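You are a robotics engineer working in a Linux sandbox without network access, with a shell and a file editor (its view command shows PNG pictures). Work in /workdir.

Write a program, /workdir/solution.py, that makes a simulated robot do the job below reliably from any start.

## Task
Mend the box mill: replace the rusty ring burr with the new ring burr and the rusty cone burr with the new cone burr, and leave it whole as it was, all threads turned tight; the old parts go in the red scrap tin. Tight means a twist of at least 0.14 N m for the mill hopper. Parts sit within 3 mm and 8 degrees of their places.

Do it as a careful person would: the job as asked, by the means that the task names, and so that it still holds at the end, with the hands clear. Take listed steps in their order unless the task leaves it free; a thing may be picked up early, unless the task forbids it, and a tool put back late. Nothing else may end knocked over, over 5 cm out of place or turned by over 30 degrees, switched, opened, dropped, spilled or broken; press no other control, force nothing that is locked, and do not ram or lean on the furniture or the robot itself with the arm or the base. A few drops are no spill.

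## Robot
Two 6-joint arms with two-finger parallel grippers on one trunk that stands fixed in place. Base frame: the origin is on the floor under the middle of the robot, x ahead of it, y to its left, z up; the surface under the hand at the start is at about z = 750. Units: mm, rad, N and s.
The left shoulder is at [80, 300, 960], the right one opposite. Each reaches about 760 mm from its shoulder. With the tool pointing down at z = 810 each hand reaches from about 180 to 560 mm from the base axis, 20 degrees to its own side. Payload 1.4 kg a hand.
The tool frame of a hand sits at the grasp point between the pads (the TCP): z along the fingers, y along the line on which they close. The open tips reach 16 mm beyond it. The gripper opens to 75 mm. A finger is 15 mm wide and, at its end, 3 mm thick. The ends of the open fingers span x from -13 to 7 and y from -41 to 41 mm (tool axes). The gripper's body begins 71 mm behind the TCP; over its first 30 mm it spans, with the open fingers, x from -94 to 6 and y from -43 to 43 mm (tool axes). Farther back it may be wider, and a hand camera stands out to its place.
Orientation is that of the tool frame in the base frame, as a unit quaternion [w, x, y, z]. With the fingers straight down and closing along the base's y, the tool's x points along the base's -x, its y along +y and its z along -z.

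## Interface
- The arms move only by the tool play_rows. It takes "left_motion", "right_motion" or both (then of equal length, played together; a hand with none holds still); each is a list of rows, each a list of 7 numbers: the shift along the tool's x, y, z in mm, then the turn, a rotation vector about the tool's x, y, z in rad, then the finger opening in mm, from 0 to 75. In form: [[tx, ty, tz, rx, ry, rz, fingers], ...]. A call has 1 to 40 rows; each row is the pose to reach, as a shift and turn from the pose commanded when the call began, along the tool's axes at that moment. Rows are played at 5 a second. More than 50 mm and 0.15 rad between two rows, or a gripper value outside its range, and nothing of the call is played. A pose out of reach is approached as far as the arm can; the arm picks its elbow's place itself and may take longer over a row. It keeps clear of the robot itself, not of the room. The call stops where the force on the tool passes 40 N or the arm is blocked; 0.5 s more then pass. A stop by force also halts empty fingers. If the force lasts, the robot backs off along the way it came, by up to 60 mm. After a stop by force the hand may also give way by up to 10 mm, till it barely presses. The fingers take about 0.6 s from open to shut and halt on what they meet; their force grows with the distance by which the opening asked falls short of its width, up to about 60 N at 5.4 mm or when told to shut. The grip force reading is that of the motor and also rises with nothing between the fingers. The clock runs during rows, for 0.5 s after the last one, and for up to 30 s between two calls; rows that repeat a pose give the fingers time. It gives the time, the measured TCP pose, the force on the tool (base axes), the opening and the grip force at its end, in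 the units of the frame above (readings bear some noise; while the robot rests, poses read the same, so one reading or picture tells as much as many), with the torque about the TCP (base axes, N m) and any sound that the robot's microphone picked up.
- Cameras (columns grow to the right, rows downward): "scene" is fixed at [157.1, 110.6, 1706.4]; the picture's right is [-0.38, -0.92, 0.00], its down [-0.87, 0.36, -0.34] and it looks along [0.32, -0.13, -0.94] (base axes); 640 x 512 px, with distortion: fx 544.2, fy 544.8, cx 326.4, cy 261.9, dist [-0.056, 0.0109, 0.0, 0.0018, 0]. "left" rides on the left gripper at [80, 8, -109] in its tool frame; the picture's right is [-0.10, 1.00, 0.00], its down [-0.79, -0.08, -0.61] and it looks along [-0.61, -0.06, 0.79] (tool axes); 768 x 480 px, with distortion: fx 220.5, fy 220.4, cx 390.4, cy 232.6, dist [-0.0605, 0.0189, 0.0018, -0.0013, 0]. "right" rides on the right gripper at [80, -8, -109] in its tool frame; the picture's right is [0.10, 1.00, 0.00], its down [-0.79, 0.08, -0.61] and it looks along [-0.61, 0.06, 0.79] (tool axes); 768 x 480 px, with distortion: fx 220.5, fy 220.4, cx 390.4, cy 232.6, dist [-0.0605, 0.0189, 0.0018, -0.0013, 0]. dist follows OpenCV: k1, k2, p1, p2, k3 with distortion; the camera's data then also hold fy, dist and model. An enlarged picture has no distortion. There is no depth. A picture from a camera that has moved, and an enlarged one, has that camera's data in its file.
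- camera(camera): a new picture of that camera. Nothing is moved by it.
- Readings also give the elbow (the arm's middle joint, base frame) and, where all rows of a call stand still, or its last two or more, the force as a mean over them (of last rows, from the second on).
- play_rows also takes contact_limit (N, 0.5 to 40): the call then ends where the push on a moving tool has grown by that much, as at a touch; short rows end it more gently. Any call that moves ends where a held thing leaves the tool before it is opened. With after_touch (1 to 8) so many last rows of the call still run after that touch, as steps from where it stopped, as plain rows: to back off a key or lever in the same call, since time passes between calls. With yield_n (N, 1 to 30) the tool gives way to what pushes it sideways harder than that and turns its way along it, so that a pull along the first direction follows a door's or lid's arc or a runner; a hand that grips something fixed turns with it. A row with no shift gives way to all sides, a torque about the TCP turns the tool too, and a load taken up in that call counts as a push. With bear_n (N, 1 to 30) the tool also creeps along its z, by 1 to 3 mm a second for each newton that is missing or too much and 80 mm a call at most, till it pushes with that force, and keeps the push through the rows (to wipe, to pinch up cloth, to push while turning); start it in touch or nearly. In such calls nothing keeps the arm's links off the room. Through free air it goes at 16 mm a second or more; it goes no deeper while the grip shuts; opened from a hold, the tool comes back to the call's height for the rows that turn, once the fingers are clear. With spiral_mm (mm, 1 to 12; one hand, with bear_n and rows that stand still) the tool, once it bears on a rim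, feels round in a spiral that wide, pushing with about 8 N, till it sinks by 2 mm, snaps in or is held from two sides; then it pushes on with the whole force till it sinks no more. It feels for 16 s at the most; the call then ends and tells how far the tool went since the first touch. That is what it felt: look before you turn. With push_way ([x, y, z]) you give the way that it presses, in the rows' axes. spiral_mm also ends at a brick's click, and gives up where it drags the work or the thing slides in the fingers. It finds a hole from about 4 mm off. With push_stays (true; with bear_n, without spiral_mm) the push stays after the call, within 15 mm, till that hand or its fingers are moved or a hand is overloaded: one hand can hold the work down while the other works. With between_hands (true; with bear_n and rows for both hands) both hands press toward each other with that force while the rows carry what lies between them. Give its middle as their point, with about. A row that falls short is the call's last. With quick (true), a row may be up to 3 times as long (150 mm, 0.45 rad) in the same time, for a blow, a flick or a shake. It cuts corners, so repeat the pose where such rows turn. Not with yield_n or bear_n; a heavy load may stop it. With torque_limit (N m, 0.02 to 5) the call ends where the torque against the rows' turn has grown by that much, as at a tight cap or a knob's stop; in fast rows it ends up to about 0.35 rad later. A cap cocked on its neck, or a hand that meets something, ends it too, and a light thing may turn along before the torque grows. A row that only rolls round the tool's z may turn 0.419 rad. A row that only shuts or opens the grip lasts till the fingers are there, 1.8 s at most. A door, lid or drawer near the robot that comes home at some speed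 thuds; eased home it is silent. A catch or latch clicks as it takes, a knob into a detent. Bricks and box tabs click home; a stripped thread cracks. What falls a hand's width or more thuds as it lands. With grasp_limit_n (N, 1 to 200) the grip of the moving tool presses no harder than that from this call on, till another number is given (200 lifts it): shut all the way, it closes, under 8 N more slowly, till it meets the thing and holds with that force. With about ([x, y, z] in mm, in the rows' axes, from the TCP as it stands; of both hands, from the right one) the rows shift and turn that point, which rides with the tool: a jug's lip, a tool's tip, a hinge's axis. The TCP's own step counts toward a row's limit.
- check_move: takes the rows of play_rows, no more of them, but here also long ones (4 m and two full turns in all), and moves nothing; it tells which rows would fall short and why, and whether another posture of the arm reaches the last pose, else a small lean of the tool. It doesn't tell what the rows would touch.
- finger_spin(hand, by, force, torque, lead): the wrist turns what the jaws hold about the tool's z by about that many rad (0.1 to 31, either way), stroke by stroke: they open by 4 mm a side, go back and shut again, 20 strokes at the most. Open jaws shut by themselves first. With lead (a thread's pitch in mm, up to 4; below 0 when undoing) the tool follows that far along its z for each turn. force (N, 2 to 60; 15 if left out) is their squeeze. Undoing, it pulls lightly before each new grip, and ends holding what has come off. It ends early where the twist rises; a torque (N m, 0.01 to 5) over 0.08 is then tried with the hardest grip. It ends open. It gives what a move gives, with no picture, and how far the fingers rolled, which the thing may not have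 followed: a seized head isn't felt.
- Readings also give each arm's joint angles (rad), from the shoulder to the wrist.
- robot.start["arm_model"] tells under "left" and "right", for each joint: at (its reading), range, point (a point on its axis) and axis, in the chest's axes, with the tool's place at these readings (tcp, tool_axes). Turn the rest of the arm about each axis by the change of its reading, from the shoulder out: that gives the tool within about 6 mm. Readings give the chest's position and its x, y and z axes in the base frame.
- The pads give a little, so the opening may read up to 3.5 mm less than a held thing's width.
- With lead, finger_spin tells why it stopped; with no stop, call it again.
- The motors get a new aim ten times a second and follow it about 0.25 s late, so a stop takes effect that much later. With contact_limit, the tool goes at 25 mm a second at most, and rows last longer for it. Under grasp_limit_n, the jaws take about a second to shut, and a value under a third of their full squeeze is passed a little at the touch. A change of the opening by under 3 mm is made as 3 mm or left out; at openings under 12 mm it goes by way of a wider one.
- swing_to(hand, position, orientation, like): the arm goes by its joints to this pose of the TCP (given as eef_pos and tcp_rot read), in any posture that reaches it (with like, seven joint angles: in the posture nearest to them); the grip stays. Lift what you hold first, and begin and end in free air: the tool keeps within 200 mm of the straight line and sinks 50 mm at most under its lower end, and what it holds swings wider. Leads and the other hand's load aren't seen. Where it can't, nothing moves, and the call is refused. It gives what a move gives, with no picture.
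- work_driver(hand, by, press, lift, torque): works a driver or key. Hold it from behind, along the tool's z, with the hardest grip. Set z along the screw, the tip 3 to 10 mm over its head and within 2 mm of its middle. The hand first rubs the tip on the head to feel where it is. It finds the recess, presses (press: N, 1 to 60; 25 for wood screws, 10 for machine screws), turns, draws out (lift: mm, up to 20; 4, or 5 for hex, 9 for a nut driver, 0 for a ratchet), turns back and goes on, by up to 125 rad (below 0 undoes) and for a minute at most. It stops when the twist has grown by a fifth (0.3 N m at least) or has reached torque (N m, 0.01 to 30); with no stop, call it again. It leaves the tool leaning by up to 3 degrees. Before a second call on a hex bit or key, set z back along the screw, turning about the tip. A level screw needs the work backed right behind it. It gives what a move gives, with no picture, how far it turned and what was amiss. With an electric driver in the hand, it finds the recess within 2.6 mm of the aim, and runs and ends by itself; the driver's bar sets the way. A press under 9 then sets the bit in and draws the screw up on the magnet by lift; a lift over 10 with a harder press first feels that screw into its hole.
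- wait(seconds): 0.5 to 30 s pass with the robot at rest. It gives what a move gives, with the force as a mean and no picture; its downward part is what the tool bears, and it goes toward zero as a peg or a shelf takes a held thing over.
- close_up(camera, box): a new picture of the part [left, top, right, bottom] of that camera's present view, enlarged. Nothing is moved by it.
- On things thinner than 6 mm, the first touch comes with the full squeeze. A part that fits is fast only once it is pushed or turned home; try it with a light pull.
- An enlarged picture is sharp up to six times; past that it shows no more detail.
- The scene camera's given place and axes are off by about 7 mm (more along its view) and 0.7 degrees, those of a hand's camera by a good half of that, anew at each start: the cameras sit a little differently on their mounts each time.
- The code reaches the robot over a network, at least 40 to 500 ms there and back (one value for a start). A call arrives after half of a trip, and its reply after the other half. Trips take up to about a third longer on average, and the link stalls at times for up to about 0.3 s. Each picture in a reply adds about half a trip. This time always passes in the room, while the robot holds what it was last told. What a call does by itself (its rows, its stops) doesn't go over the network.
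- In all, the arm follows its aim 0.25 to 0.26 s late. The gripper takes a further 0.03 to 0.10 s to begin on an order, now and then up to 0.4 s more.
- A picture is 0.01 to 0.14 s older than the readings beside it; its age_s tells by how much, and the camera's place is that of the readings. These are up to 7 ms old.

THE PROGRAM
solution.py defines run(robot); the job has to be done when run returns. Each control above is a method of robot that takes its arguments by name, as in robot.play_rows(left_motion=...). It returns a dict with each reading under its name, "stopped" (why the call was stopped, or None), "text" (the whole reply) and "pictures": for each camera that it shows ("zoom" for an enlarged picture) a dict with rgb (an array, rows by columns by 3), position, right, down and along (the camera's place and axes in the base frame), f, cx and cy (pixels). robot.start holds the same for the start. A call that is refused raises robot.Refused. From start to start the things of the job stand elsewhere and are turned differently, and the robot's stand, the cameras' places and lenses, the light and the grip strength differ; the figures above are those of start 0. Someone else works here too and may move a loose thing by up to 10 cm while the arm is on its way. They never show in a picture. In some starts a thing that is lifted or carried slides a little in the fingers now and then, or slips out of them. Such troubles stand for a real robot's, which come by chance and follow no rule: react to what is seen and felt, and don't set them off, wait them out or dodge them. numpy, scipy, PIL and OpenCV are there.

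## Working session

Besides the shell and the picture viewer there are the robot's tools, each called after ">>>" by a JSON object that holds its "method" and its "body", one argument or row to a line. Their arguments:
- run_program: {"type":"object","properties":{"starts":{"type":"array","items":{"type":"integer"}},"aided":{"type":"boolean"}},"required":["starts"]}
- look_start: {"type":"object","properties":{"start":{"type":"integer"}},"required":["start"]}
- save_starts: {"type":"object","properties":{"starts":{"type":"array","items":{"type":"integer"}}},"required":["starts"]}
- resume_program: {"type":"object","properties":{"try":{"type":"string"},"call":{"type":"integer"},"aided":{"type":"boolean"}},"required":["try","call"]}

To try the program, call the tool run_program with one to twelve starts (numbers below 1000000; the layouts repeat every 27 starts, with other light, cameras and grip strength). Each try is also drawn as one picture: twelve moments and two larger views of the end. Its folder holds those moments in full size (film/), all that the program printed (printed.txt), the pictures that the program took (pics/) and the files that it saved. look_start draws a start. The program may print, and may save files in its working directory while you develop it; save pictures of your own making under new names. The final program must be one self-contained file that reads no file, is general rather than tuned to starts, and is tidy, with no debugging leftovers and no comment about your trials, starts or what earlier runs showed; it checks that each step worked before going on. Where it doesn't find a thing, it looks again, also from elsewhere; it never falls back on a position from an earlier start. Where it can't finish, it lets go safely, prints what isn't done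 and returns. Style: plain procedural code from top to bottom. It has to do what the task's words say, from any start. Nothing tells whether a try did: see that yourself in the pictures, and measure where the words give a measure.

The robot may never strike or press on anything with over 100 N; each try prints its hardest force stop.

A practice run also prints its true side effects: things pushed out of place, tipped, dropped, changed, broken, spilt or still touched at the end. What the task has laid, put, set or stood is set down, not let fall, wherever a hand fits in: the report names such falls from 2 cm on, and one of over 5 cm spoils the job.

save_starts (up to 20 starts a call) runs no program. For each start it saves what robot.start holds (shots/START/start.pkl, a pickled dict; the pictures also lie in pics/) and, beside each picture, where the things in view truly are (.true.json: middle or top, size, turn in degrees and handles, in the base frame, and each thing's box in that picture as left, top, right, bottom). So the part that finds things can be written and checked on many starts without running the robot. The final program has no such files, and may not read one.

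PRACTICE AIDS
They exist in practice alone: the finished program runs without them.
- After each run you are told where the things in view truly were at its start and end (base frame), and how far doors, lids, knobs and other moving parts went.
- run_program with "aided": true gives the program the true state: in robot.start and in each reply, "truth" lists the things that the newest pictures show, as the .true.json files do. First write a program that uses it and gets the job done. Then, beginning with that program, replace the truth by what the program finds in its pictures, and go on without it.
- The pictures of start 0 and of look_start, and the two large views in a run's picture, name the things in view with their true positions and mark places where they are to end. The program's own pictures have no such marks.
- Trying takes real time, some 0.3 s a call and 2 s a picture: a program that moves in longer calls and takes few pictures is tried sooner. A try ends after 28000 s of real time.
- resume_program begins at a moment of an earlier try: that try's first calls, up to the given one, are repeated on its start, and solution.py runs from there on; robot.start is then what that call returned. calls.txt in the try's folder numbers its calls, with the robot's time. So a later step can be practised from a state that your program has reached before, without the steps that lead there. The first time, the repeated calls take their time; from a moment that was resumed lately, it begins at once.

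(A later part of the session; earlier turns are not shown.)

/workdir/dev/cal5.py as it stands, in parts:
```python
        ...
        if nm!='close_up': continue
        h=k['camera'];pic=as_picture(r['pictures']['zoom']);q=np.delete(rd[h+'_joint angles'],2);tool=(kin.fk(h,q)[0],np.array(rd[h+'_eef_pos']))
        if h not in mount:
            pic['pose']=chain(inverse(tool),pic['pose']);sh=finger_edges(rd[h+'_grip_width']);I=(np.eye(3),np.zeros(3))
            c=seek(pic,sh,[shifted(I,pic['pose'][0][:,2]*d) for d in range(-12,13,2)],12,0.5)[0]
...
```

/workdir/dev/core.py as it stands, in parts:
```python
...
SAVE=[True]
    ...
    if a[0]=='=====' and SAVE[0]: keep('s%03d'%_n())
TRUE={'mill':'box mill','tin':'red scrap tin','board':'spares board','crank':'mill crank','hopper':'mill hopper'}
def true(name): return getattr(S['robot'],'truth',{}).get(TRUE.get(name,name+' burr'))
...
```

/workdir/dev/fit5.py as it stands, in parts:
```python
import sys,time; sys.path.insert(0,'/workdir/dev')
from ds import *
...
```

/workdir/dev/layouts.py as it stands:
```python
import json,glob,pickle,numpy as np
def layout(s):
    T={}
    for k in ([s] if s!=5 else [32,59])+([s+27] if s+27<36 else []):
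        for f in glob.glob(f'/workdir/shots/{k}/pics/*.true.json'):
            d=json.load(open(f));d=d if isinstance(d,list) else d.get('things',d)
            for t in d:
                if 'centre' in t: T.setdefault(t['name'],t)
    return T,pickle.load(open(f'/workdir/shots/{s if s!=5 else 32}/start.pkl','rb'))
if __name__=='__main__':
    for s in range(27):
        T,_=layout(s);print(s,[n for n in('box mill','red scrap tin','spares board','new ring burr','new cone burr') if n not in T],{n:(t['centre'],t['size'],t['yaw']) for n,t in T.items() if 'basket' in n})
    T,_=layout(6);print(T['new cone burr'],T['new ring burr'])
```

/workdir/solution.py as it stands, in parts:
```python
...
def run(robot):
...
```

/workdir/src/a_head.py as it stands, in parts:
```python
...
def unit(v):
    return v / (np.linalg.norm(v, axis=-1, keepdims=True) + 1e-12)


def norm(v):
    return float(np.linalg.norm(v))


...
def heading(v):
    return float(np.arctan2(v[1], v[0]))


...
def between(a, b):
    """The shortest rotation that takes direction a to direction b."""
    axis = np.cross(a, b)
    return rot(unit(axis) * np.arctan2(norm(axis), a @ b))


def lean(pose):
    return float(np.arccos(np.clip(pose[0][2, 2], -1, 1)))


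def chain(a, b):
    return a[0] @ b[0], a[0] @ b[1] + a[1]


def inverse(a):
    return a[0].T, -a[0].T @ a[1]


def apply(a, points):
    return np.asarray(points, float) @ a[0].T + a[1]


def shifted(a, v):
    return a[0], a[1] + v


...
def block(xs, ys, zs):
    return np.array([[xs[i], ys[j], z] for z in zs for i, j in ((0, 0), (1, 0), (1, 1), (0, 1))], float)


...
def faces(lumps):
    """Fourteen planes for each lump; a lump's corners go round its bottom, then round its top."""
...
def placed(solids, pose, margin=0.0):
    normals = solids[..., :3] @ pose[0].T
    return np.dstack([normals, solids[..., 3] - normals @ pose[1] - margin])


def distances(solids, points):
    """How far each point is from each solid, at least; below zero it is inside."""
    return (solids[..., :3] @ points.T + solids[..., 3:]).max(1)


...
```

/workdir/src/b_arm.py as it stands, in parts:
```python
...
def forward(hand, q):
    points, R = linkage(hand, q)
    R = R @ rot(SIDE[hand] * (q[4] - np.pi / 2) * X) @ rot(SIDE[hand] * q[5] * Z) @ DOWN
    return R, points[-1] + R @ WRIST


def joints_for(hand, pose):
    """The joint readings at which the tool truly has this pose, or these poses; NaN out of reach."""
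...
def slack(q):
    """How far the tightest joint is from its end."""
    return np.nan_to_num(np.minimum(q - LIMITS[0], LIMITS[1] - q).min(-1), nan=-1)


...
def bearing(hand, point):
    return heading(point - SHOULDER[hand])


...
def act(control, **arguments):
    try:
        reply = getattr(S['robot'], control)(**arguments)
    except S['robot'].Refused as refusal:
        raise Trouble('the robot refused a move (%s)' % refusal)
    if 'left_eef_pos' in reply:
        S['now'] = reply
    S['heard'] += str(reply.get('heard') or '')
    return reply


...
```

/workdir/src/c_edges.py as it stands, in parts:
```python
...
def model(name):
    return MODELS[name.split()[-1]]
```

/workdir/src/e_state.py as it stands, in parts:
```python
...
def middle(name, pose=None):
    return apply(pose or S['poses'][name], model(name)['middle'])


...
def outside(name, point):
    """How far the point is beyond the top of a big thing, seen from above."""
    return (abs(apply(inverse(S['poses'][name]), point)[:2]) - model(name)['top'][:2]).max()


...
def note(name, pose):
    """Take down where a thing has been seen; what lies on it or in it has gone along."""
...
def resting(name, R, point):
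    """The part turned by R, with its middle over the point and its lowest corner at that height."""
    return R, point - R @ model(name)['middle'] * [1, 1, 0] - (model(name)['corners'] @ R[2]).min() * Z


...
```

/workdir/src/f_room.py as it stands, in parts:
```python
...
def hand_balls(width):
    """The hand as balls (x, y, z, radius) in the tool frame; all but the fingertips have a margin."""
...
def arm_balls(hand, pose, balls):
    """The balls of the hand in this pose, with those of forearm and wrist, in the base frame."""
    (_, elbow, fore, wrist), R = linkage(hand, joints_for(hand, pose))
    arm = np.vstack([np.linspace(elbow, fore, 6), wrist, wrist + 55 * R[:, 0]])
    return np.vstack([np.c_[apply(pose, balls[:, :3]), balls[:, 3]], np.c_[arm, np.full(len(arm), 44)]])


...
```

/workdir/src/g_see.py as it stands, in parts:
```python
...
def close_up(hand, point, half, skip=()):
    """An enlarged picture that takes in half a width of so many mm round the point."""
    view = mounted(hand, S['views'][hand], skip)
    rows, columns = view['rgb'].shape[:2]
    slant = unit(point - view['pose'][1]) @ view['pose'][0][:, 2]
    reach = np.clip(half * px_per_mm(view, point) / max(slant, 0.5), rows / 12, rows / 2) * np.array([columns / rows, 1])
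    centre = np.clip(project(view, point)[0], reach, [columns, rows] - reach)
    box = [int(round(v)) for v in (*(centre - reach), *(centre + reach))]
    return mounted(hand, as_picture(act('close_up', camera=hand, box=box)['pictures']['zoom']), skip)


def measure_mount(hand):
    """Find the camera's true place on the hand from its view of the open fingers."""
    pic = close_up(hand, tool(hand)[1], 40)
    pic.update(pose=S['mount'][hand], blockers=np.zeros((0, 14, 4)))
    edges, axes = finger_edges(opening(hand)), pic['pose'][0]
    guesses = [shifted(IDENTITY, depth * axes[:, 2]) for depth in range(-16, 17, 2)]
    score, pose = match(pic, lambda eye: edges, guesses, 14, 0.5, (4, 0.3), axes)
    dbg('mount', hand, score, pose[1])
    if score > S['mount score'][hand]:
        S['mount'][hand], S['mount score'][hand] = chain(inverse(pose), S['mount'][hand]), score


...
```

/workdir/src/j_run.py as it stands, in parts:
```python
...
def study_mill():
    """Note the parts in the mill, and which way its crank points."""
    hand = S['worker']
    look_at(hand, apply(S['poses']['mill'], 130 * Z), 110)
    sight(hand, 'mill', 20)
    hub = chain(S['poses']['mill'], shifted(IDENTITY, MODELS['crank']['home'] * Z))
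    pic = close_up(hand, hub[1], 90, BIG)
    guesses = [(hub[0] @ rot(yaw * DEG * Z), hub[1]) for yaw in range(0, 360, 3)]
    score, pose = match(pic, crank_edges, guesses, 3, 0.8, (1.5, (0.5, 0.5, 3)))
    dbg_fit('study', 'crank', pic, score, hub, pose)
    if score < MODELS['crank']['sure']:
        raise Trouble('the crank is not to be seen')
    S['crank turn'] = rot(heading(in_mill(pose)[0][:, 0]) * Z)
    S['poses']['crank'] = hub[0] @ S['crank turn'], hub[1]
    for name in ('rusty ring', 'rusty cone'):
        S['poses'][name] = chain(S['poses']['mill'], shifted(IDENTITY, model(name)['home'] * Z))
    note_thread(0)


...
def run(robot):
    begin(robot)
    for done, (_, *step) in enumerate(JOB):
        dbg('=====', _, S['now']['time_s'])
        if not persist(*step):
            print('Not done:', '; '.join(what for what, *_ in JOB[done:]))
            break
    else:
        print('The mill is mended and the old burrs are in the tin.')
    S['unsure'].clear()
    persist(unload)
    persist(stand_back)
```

```bash
cd /workdir
cat > dev/fake.py <<'E'
import sys,time,io,contextlib; sys.path.insert(0,'/workdir/dev')
import core
from core import *
from layouts import layout
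SAVE[0]=False
class Fake:
    Refused=KeyError
    def __init__(s,k,cone_turn=0):
        T,st=layout(k);s.n=0;s.t=0;s.T=T
        if 'red scrap tin' not in T: T['red scrap tin']=dict(centre=[500,110,764],yaw=30)
        tp=lambda n:(rot(T[n]['yaw']*DEG*Z),np.array([*T[n]['centre'][:2],750.]))
        s.P={'mill':tp('box mill'),'tin':tp('red scrap tin'),'board':tp('spares board')}
        for n,z in(('rusty ring',85),('rusty cone',85),('hopper',85),('crank',141)): s.P[n]=shifted(s.P['mill'],z*Z)
        for n in('new ring','new cone'):
            t=T[n+' burr'];c=np.array(t['centre'],float);tilt=t['tilt']*DEG
            if t['tilt']==0: s.P[n]=np.eye(3),np.array([c[0],c[1],766.]);continue
            if t['tilt']<60:
                l=apply(inverse(s.P['board']),c);k_=int(abs(l[1])-45>abs(l[0])-70);yaw=heading(s.P['board'][0][:,k_]*np.sign(l[k_]))
            else: yaw=bearing('right',c)+cone_turn*DEG;tilt=(96.3 if n=='new cone' else 90)*DEG
            s.P[n]=resting(n,rot(yaw*Z)@rot(tilt*Y),np.array([c[0],c[1],750.]))
        s.q={h:np.delete(np.array(st[h+'_joint angles']),2) for h in SIDE};s.w={h:75. for h in SIDE};s.held={};s.thread=0
        s.start={**st,**s.reply()};s.worst={}
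    def reply(s,**k):
        r=dict(stopped=None,time_s=round(s.t,1))
        for h in SIDE: r.update({h+'_joint angles':np.insert(s.q[h],2,0),h+'_eef_pos':forward(h,s.q[h])[1],h+'_grip_width':s.w[h]})
        return {**r,**k}
    def play_rows(s,**k):
        s.n+=1;h='left' if 'left_motion' in k else 'right';rows=np.array(k[h+'_motion']);T0=last=forward(h,s.q[h]);s.t+=.2*len(rows)+.9;out={}
        assert len(rows)<=40
        for r in rows:
            T=chain(T0,(rot(r[3:6]),r[:3]));g=gap(last,T);assert norm(g[:3])<=50 and norm(g[3:])<=.15,g
            if s.held.get(h,[0])[0]=='hopper' and 85<=s.P['hopper'][1][2]-750<89.5 and abs(g[5])>.01 and r[6]==0:
                if s.thread+g[5]<0: out['stopped']='torque';break
                s.thread=min(s.thread+g[5],THREAD)
            last=T;q=joints_for(h,T);assert slack(q)>-.1,q;s.q[h]=q
            if h in s.held: s.P[s.held[h][0]]=chain(T,s.held[h][1])
            b=s.T.get('shallow washing basket')
            if b:
                B=arm_balls(h,T,hand_balls(s.w[h]));d=(distances(placed(faces([block((-193,193),(-140,140),(0,70))]),(rot(b['yaw']*DEG*Z),np.array([*b['centre'][:2],750.]))),B[:,:3])[0]-B[:,3]).min()
                s.worst['basket']=min(s.worst.get('basket',1e9),round(d))
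        w=rows[-1,6]
        if w==0 and h not in s.held:
            n=min((n for n in s.P if n not in BIG),key=lambda n:min(norm(apply(s.P[n],hh*Z)-apply(last,d*Z)) for hh,d in model(n)['holds']))
            s.held[h]=n,chain(inverse(last),s.P[n]);s.w[h]=model(n)['width']
        elif w>0:
            if h in s.held:
                n,_=s.held.pop(h);P=s.P[n]
                if norm((P[1]-s.P['mill'][1])[:2])<10: s.P[n]=P[0],s.P['mill'][1]+Z*(85+s.thread/np.pi if n=='hopper' else model(n)['home'])
                else:
                    tilt=min(model(n)['tilts'],key=lambda t:abs(t*DEG-lean(P)))*DEG
                    s.P[n]=resting(n,rot((tilt-lean(P))*unit(np.cross(Z,P[0][:,2])))@P[0],middle(n,P)*[1,1,0]+(750+4*(outside('tin',P[1])<0))*Z)
            s.w[h]=w
        if k.get('bear_n',0)>20: out['heard']='snap'
        return s.reply(**out)
    def camera(s,camera): s.n+=1;return dict(pictures=s.start['pictures'])
def R(): return S['robot']
def pic(): R().n+=1;R().t+=.6;R().pics=getattr(R(),'pics',0)+1
def f_measure(hand,name,*a,**k):
    pic();P=R().P[name]
    if name not in BIG and name!='crank' and name in S['poses']: P=between(S['poses'][name][0][:,2],P[0][:,2])@S['poses'][name][0],P[1]
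    return .9,P
core.measure=core.measure_roughly=f_measure
core.see_held=lambda hand:pic()
core.measure_mount=lambda hand:S['mount score'].update({hand:.8})
core.spot=lambda hand,wide,name:note(name,R().P[name]) if hand=='right' else None
core.candidates=lambda name,pics,centre:[R().P[name]]
core.close_up=lambda *a,**k:pic()
core.match=lambda *a,**k:(.9,R().P['crank'])
core.dbg_fit=lambda *a:None
if __name__=='__main__':
    for a in sys.argv[2:]:
        k,turn=(list(map(int,a.split(':')))+[0])[:2];r=Fake(k,turn);t0=time.time();buf=io.StringIO()
        with contextlib.redirect_stdout(buf):
            try: core.run(r)
            except Exception:
                import traceback;traceback.print_exc(file=sys.stdout)
        L=buf.getvalue().split('\n');open(f'/tmp/fake_{a}.txt','w').write(buf.getvalue())
        print('#####',a,'calls',r.n,'pics',getattr(r,'pics',0),'t %.0f'%r.t,'cpu %.0f'%(time.time()-t0),r.worst,'plans',sum('PLAN' in l for l in L),flush=True)
        if sys.argv[1]=='v': print(buf.getvalue())
        else:
            for l in L:
                if re_ok:=any(w in l for w in(('PLAN','stroke') if sys.argv[1]=='p' else ())+('Trouble','Not done','Error','File')): print('  ',l[:230],flush=True)
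E
export OMP_NUM_THREADS=1; python3 dev/fake.py v 0 2>&1 | cut -c1-230 | head -150
```

```text
##### 0 calls 79 pics 29 t 136 cpu 26 {'basket': 184} plans 4
[0] ===== find the things 0
[0] travel left [ 350.  300. 1000.] rise 0 margin 30 rows 9
[2] travel right [ 350. -300. 1000.] rise 0 margin 30 rows 9
[4] travel left [437.57 228.22 967.38] rise 0 margin 30 rows 7
[6] offsets left [-0.  0.  0. -0. -0.  0.] miss 0.0 [465. 223. 750.]
[6] travel left [443.18 277.18 958.16] rise 0 margin 30 rows 11
[8] offsets left [ 0. -0.  0. -0.  0.  0.] miss 0.0 [465. 223. 750.]
[8] travel left [392.71 236.74 950.71] rise 0 margin 30 rows 12
[10] offsets left [ 0.  0. -0.  0.  0.  0.] miss 0.0 [465. 223. 750.]
[10] travel left [431.97 203.75 965.05] rise 0 margin 30 rows 12
[12] offsets left [-0.  0. -0. -0.  0.  0.] miss 0.0 [465. 223. 750.]
[12] travel left [ 350.  300. 1000.] rise 0 margin 30 rows 11
[13] travel right [ 460.81 -206.35  905.38] rise 0 margin 30 rows 10
[15] offsets right [-0.  0. -0.  0.  0. -0.] miss 0.0 [ 488. -200.  750.]
[15] travel right [ 446.08 -159.32  896.16] rise 0 margin 30 rows 11
[17] offsets right [-0. -0.  0.  0. -0. -0.] miss 0.0 [ 488. -200.  750.]
[17] travel right [ 416.35 -216.74  888.71] rise 0 margin 30 rows 12
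[19] offsets right [ 0. -0.  0. -0. -0. -0.] miss 0.0 [ 488. -200.  750.]
[19] travel right [ 478.03 -228.08  905.01] rise 0 margin 30 rows 12
[21] offsets right [-0. -0.  0. -0. -0. -0.] miss 0.0 [ 488. -200.  750.]
[21] travel right [ 350. -300. 1000.] rise 0 margin 30 rows 16
[22] travel left [499.4   44.43 912.91] rise 0 margin 30 rows 13
[24] ===== find the crank 45.5
[24] travel left [434.38 228.82 985.49] rise 0 margin 30 rows 10
[27] ===== set the new ring burr ready 49.0
[27] travel left [ 350.  300. 1000.] rise 0 margin 30 rows 6
[28] travel right [ 457.05 -207.23  914.81] rise 0 margin 30 rows 9
[30] travel right [ 456.77 -179.96  915.34] rise 0 margin 30 rows 10
[32] travel right [ 468.88 -231.81  915.34] rise 0 margin 30 rows 16
[34] travel right [ 451.86 -208.44  915.34] rise 0 margin 30 rows 10
[36] travel right [ 470.16 -142.69  854.41] rise 0 margin 30 rows 7
[38] PLAN new ring right -> table 1.61 slant 25 | from [ 481. -139.  793.] tilt 25 q [ 1.75  0.31  1.5  -0.15] | to [378.  76. 777.] tilt 25 q [ 1.51  0.38  1.49 -0.17] lean 0
[38] travel right [ 481.34 -139.11  832.56] rise 0 margin 30 rows 6
[42]     shut new ring middle [ 485. -137.  776.] lean 0 F None w 40.2
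[44] PLAN new ring right -> table 1.13 slant 25 | from [ 481. -139.  833.] tilt 25 q [ 1.69  0.44  1.5  -0.15] | to [378.  76. 777.] tilt 25 q [ 1.51  0.38  1.49 -0.17] lean 0
[44] travel right [377.89  76.34 816.56] rise 25 margin 30 rows 11
[48]     down new ring middle [380.  80. 757.] lean 0 F None w 40.2
[51]     left new ring middle [380.  80. 760.] lean 0 F None w 62.0
[51] ===== set the new cone burr ready 88.5
[51] travel right [ 457.05 -207.23  914.81] rise 0 margin 30 rows 15
[53] travel right [ 456.77 -179.96  915.34] rise 0 margin 30 rows 10
[55] travel right [ 468.88 -231.81  915.34] rise 0 margin 30 rows 16
[57] travel right [ 451.86 -208.44  915.34] rise 0 margin 30 rows 10
[59] travel right [ 462.45 -215.27  861.41] rise 0 margin 30 rows 5
[61] PLAN new cone right -> table 1.46 slant 10 | from [ 476. -212.  806.] tilt 10 q [1.5  0.73 1.58 0.03] | to [359. -21. 790.] tilt 10 q [1.63 0.63 1.58 0.05] lean 0
[61] travel right [ 476.29 -212.3   845.85] rise 0 margin 30 rows 4
[65]     shut new cone middle [ 478. -212.  783.] lean 0 F None w 13.6
[67] PLAN new cone right -> table 1.32 slant 10 | from [ 476. -212.  846.] tilt 10 q [1.43 0.85 1.58 0.03] | to [359. -21. 790.] tilt 10 q [1.63 0.63 1.58 0.05] lean 0
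[67] travel right [358.67 -21.12 829.85] rise 0 margin 30 rows 9
[71]     down new cone middle [360. -20. 764.] lean 0 F None w 13.6
[74]     left new cone middle [360. -20. 767.] lean 0 F None w 36.0
[74] ===== take the crank off 125.3
Trouble: no hand can move the crank
Trouble: no hand can move the crank
Trouble: no hand can move the crank
Trouble: no hand can move the crank
Trouble: no hand can move the crank
Trouble: no hand can move the crank
Not done: take the crank off; unscrew the hopper; take the hopper off; put the rusty cone burr in the tin; put the rusty ring burr in the tin; fit the new ring burr; fit the new cone burr; screw the hopper on tight; push the crank
[78] travel right [ 350. -300. 1000.] rise 0 margin 30 rows 12
```

```bash
cd /workdir; wc -l src/*.py dev/*.py; cat src/a_head.py src/b_arm.py
```

```text
   136 src/a_head.py
   146 src/b_arm.py
   177 src/c_edges.py
   155 src/d_fit.py
    63 src/e_state.py
   132 src/f_room.py
   282 src/g_see.py
   130 src/h_plan.py
   235 src/i_work.py
   118 src/j_run.py
    27 dev/bundle.py
    80 dev/cal1.py
    36 dev/cal2.py
    29 dev/cal3.py
    60 dev/cal4.py
    23 dev/cal5.py
    40 dev/cal6.py
    12 dev/cal7.py
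    29 dev/cal8.py
    39 dev/core.py
    33 dev/ds.py
    43 dev/exp.py
    82 dev/fake.py
    31 dev/fit1.py
    52 dev/fit2.py
    37 dev/fit3.py
    28 dev/fit4.py
    43 dev/fit5.py
    27 dev/fit6.py
    22 dev/fit7.py
    21 dev/harness.py
    48 dev/kin.py
    25 dev/kin0.py
    13 dev/layouts.py
    62 dev/lib0.py
    18 dev/mont.py
    16 dev/runs.py
    19 dev/t2.py
    11 dev/t3.py
    53 dev/vis0.py
  2633 total
"""Mend the box mill: take it apart, change both burrs and build it up again.

Things are found by drawing models of their edges onto the hand cameras' pictures.
Units are mm, rad and N.  A pose is a pair (rotation matrix, position).
"""
import cv2
import numpy as np
from scipy.spatial.transform import Rotation

X, Y, Z = np.eye(3)
DEG = np.pi / 180
IDENTITY = (np.eye(3), np.zeros(3))
TABLE = 750.0
SIDE = {'left': 1, 'right': -1}
S = {}  # the robot, its newest readings and all that has been measured


class Trouble(Exception):
    """A step did not work out."""


# ---------------------------------------------------------------- geometry

def unit(v):
    return v / (np.linalg.norm(v, axis=-1, keepdims=True) + 1e-12)


def norm(v):
    return float(np.linalg.norm(v))


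def rot(v):
    return cv2.Rodrigues(np.asarray(v, float))[0]


def rotvec(R):
    return Rotation.from_matrix(R).as_rotvec()


def wrap(angle, period=2 * np.pi):
    return (angle + period / 2) % period - period / 2


def heading(v):
    return float(np.arctan2(v[1], v[0]))


def level(angle):
    return np.array([np.cos(angle), np.sin(angle), 0.0])


def between(a, b):
    """The shortest rotation that takes direction a to direction b."""
    axis = np.cross(a, b)
    return rot(unit(axis) * np.arctan2(norm(axis), a @ b))


def lean(pose):
    return float(np.arccos(np.clip(pose[0][2, 2], -1, 1)))


def chain(a, b):
    return a[0] @ b[0], a[0] @ b[1] + a[1]


def inverse(a):
    return a[0].T, -a[0].T @ a[1]


def apply(a, points):
    return np.asarray(points, float) @ a[0].T + a[1]


def shifted(a, v):
    return a[0], a[1] + v


def turned(a, R, pivot):
    return R @ a[0], pivot + R @ (a[1] - pivot)


def gap(a, b):
    """Shift and rotation vector that lead from pose a to pose b."""
    return np.r_[b[1] - a[1], rotvec(b[0] @ a[0].T)]


def nudged(a, step):
    return rot(step[3:]) @ a[0], a[1] + step[:3]


def line(a, b, mm=25.0, rad=0.1):
    step = gap(a, b)
    n = int(max(1, np.ceil(norm(step[:3]) / mm), np.ceil(norm(step[3:]) / rad)))
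    return [nudged(a, step * i / n) for i in range(1, n + 1)]


# ---------------------------------------------------------------- convex solids

def block(xs, ys, zs):
    return np.array([[xs[i], ys[j], z] for z in zs for i, j in ((0, 0), (1, 0), (1, 1), (0, 1))], float)


def drum(r0, z0, r1, z1, x=0.0):
    return np.array([1.02 * r * level(k * 30 * DEG) + [x, 0, z] for r, z in ((r0, z0), (r1, z1)) for k in range(12)])


def faces(lumps):
    """Fourteen planes for each lump; a lump's corners go round its bottom, then round its top."""
    solids = []
    for corners in lumps:
        low, high = np.split(corners, 2)
        normals = unit(np.cross(np.roll(low, -1, axis=0) - low, high - low))
        normals *= np.sign(((low - corners.mean(0)) * normals).sum(1))[:, None]
        planes = np.vstack([np.c_[normals, -(normals * low).sum(1)], [*-Z, low[0, 2]], [*Z, -high[0, 2]]])
        solids.append(np.resize(planes, (14, 4)))
    return np.array(solids)


def placed(solids, pose, margin=0.0):
    normals = solids[..., :3] @ pose[0].T
    return np.dstack([normals, solids[..., 3] - normals @ pose[1] - margin])


def distances(solids, points):
    """How far each point is from each solid, at least; below zero it is inside."""
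    return (solids[..., :3] @ points.T + solids[..., 3:]).max(1)


def hidden(points, eye, solids):
    """Which points the solids hide from the eye."""
    start = solids[..., :3] @ points.T + solids[..., 3:]
    rate = (solids[..., :3] @ eye + solids[..., 3])[..., None] - start + 1e-9
    t = -start / rate
    return (np.where(rate < 0, t, 0).max(1) < np.where(rate > 0, t, 1).min(1).clip(max=1)).any(0)


# ---------------------------------------------------------------- the arms

DOWN = np.diag([-1.0, 1.0, -1.0])
WRIST = np.array([44.0, 0.0, 166.3])
SHOULDER = {hand: np.array([60.0, 300 * side, 960]) for hand, side in SIDE.items()}
LIMITS = np.array([[-2.58, -1.53, 0.45, -1.535, 0.04, -2.058], [2.58, 2.05, 3.05, 1.535, 3.10, 2.058]])


def linkage(hand, q):
    """The places of shoulder, elbow, forearm's end and wrist, and the axes there."""
    R = rot(-SIDE[hand] * q[0] * Z)
    points = [SHOULDER[hand] + 20 * R[:, 0]]
    for angle, link in ((q[1], (0, 0, 264)), (q[2] - np.pi / 2, (245, 0, 60)), (q[3] - np.pi / 2, (0, 0, -74))):
        R = R @ rot(angle * Y)
        points.append(points[-1] + R @ link)
    return points, R


def forward(hand, q):
    points, R = linkage(hand, q)
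    R = R @ rot(SIDE[hand] * (q[4] - np.pi / 2) * X) @ rot(SIDE[hand] * q[5] * Z) @ DOWN
    return R, points[-1] + R @ WRIST


def joints_for(hand, pose):
    """The joint readings at which the tool truly has this pose, or these poses; NaN out of reach."""
    x, y, z = np.moveaxis(pose[1] - pose[0] @ WRIST - SHOULDER[hand], -1, 0)
    M, swing = np.moveaxis(pose[0] @ DOWN, (-2, -1), (0, 1)), np.arctan2(y, x)
    aside = [np.cos(swing) * M[1, k] - np.sin(swing) * M[0, k] for k in range(3)]
    pitch = np.arctan2(np.cos(swing) * M[0, 2] + np.sin(swing) * M[1, 2], M[2, 2])
    out, up, fore = np.hypot(x, y) - 20 + 74 * np.sin(pitch), z + 74 * np.cos(pitch), np.hypot(245, 60)
    c = (out ** 2 + up ** 2 - 264 ** 2 - fore ** 2) / (2 * 264 * fore)
    bend = np.arccos(np.where(abs(c) < 1, c, np.nan))
    shoulder = np.arctan2(out, up) - np.arctan2(fore * np.sin(bend), 264 + fore * c)
    elbow, side = bend + np.arctan2(60, 245), SIDE[hand]
    q = [-side * swing, shoulder, elbow, pitch - shoulder - elbow + np.pi,
         np.pi / 2 - side * np.arcsin(np.clip(aside[2], -1, 1)), side * np.arctan2(aside[0], aside[1])]
    return np.stack(q, axis=-1) - S['offsets'][hand]


def slack(q):
    """How far the tightest joint is from its end."""
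    return np.nan_to_num(np.minimum(q - LIMITS[0], LIMITS[1] - q).min(-1), nan=-1)


def strain(hand, pose):
    """How awkwardly the arm stands in this pose, or these poses; infinite if it can't get there."""
    q = joints_for(hand, pose)
    tilt = np.arccos(np.clip(-pose[0][..., 2, 2], -1, 1))
    cost = (0.1 / np.maximum(slack(q), 0.06)) ** 2 + 0.15 * q[..., 5] ** 2 + (tilt - 0.15) ** 2
    return np.where(slack(q) > 0.06, cost, np.inf)


def bearing(hand, point):
    return heading(point - SHOULDER[hand])


def span(hand, points):
    return np.linalg.norm((points - SHOULDER[hand])[..., :2], axis=-1)


def pointing(yaw, tilt):
    """Fingers down, the camera behind them as seen along yaw, then tilted forward by tilt."""
    return rot(yaw * Z) @ rot(-tilt * Y) @ DOWN


def reading(hand, name):
    return np.array(S['now'][hand + '_' + name], float)


def joints(hand):
    return np.delete(reading(hand, 'joint angles'), 2)


def opening(hand):
    return float(reading(hand, 'grip_width'))


def tool(hand):
    """Where the tool truly is, as far as its joints' offsets are known."""
    q = joints(hand)
    return shifted(forward(hand, q + S['offsets'][hand]), reading(hand, 'eef_pos') - forward(hand, q)[1])


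def act(control, **arguments):
    try:
        reply = getattr(S['robot'], control)(**arguments)
    except S['robot'].Refused as refusal:
        raise Trouble('the robot refused a move (%s)' % refusal)
    if 'left_eef_pos' in reply:
        S['now'] = reply
    S['heard'] += str(reply.get('heard') or '')
    return reply


def play(hand, moves, **options):
    """Play these shifts and turns, and keep track of what the hand holds."""
    reply = act('play_rows', **{hand + '_motion': [[*map(float, move), S['fingers'][hand]] for move in moves]}, **options)
    if hand in S['held']:
        name, grip = S['held'][hand]
        S['poses'][name] = chain(tool(hand), grip)
        if opening(hand) < model(name)['width'] - 4:
            del S['held'][hand]
            S['unsure'].add(name)
            raise Trouble('the %s slipped from the fingers' % name)
    if reply['stopped'] and not options:
        raise Trouble('the %s arm was stopped (%s)' % (hand, reply['stopped']))
    return reply


def follow(hand, poses, **options):
    """Lead the tool through these poses; gives the reply of the last call."""
    for first in range(0, len(poses), 22):
        path = [joints_for(hand, pose) for pose in [tool(hand)] + poses[first:first + 22]]
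        if np.isnan(path).any():
            raise Trouble('a pose is out of reach')
        here = inverse(forward(hand, path[0]))
        reply = play(hand, [gap(IDENTITY, chain(here, forward(hand, q))) for q in path[1:]], **options)
        if reply['stopped']:
            break
    return reply


def glide(hand, pose, mm=25.0):
    follow(hand, line(tool(hand), pose, mm))


def settle(hand, pose, within=0.7):
    """The joints stick a little: ask again for most of what is missing."""
    for _ in range(3):
        miss = gap(tool(hand), pose)
        if norm(miss[:3] * [1, 1, 0.4]) < within and norm(miss[3:]) < DEG:
            break
        glide(hand, nudged(tool(hand), 0.8 * miss))


def set_fingers(hand, width, **options):
    S['fingers'][hand] = float(width)
    play(hand, np.zeros((2, 6)), **options)


def press(hand, force, rows, **options):
    """Bear straight down with this force."""
    return play(hand, np.zeros((rows, 6)), bear_n=force, push_way=(-tool(hand)[0][2]).tolist(), **options)
```

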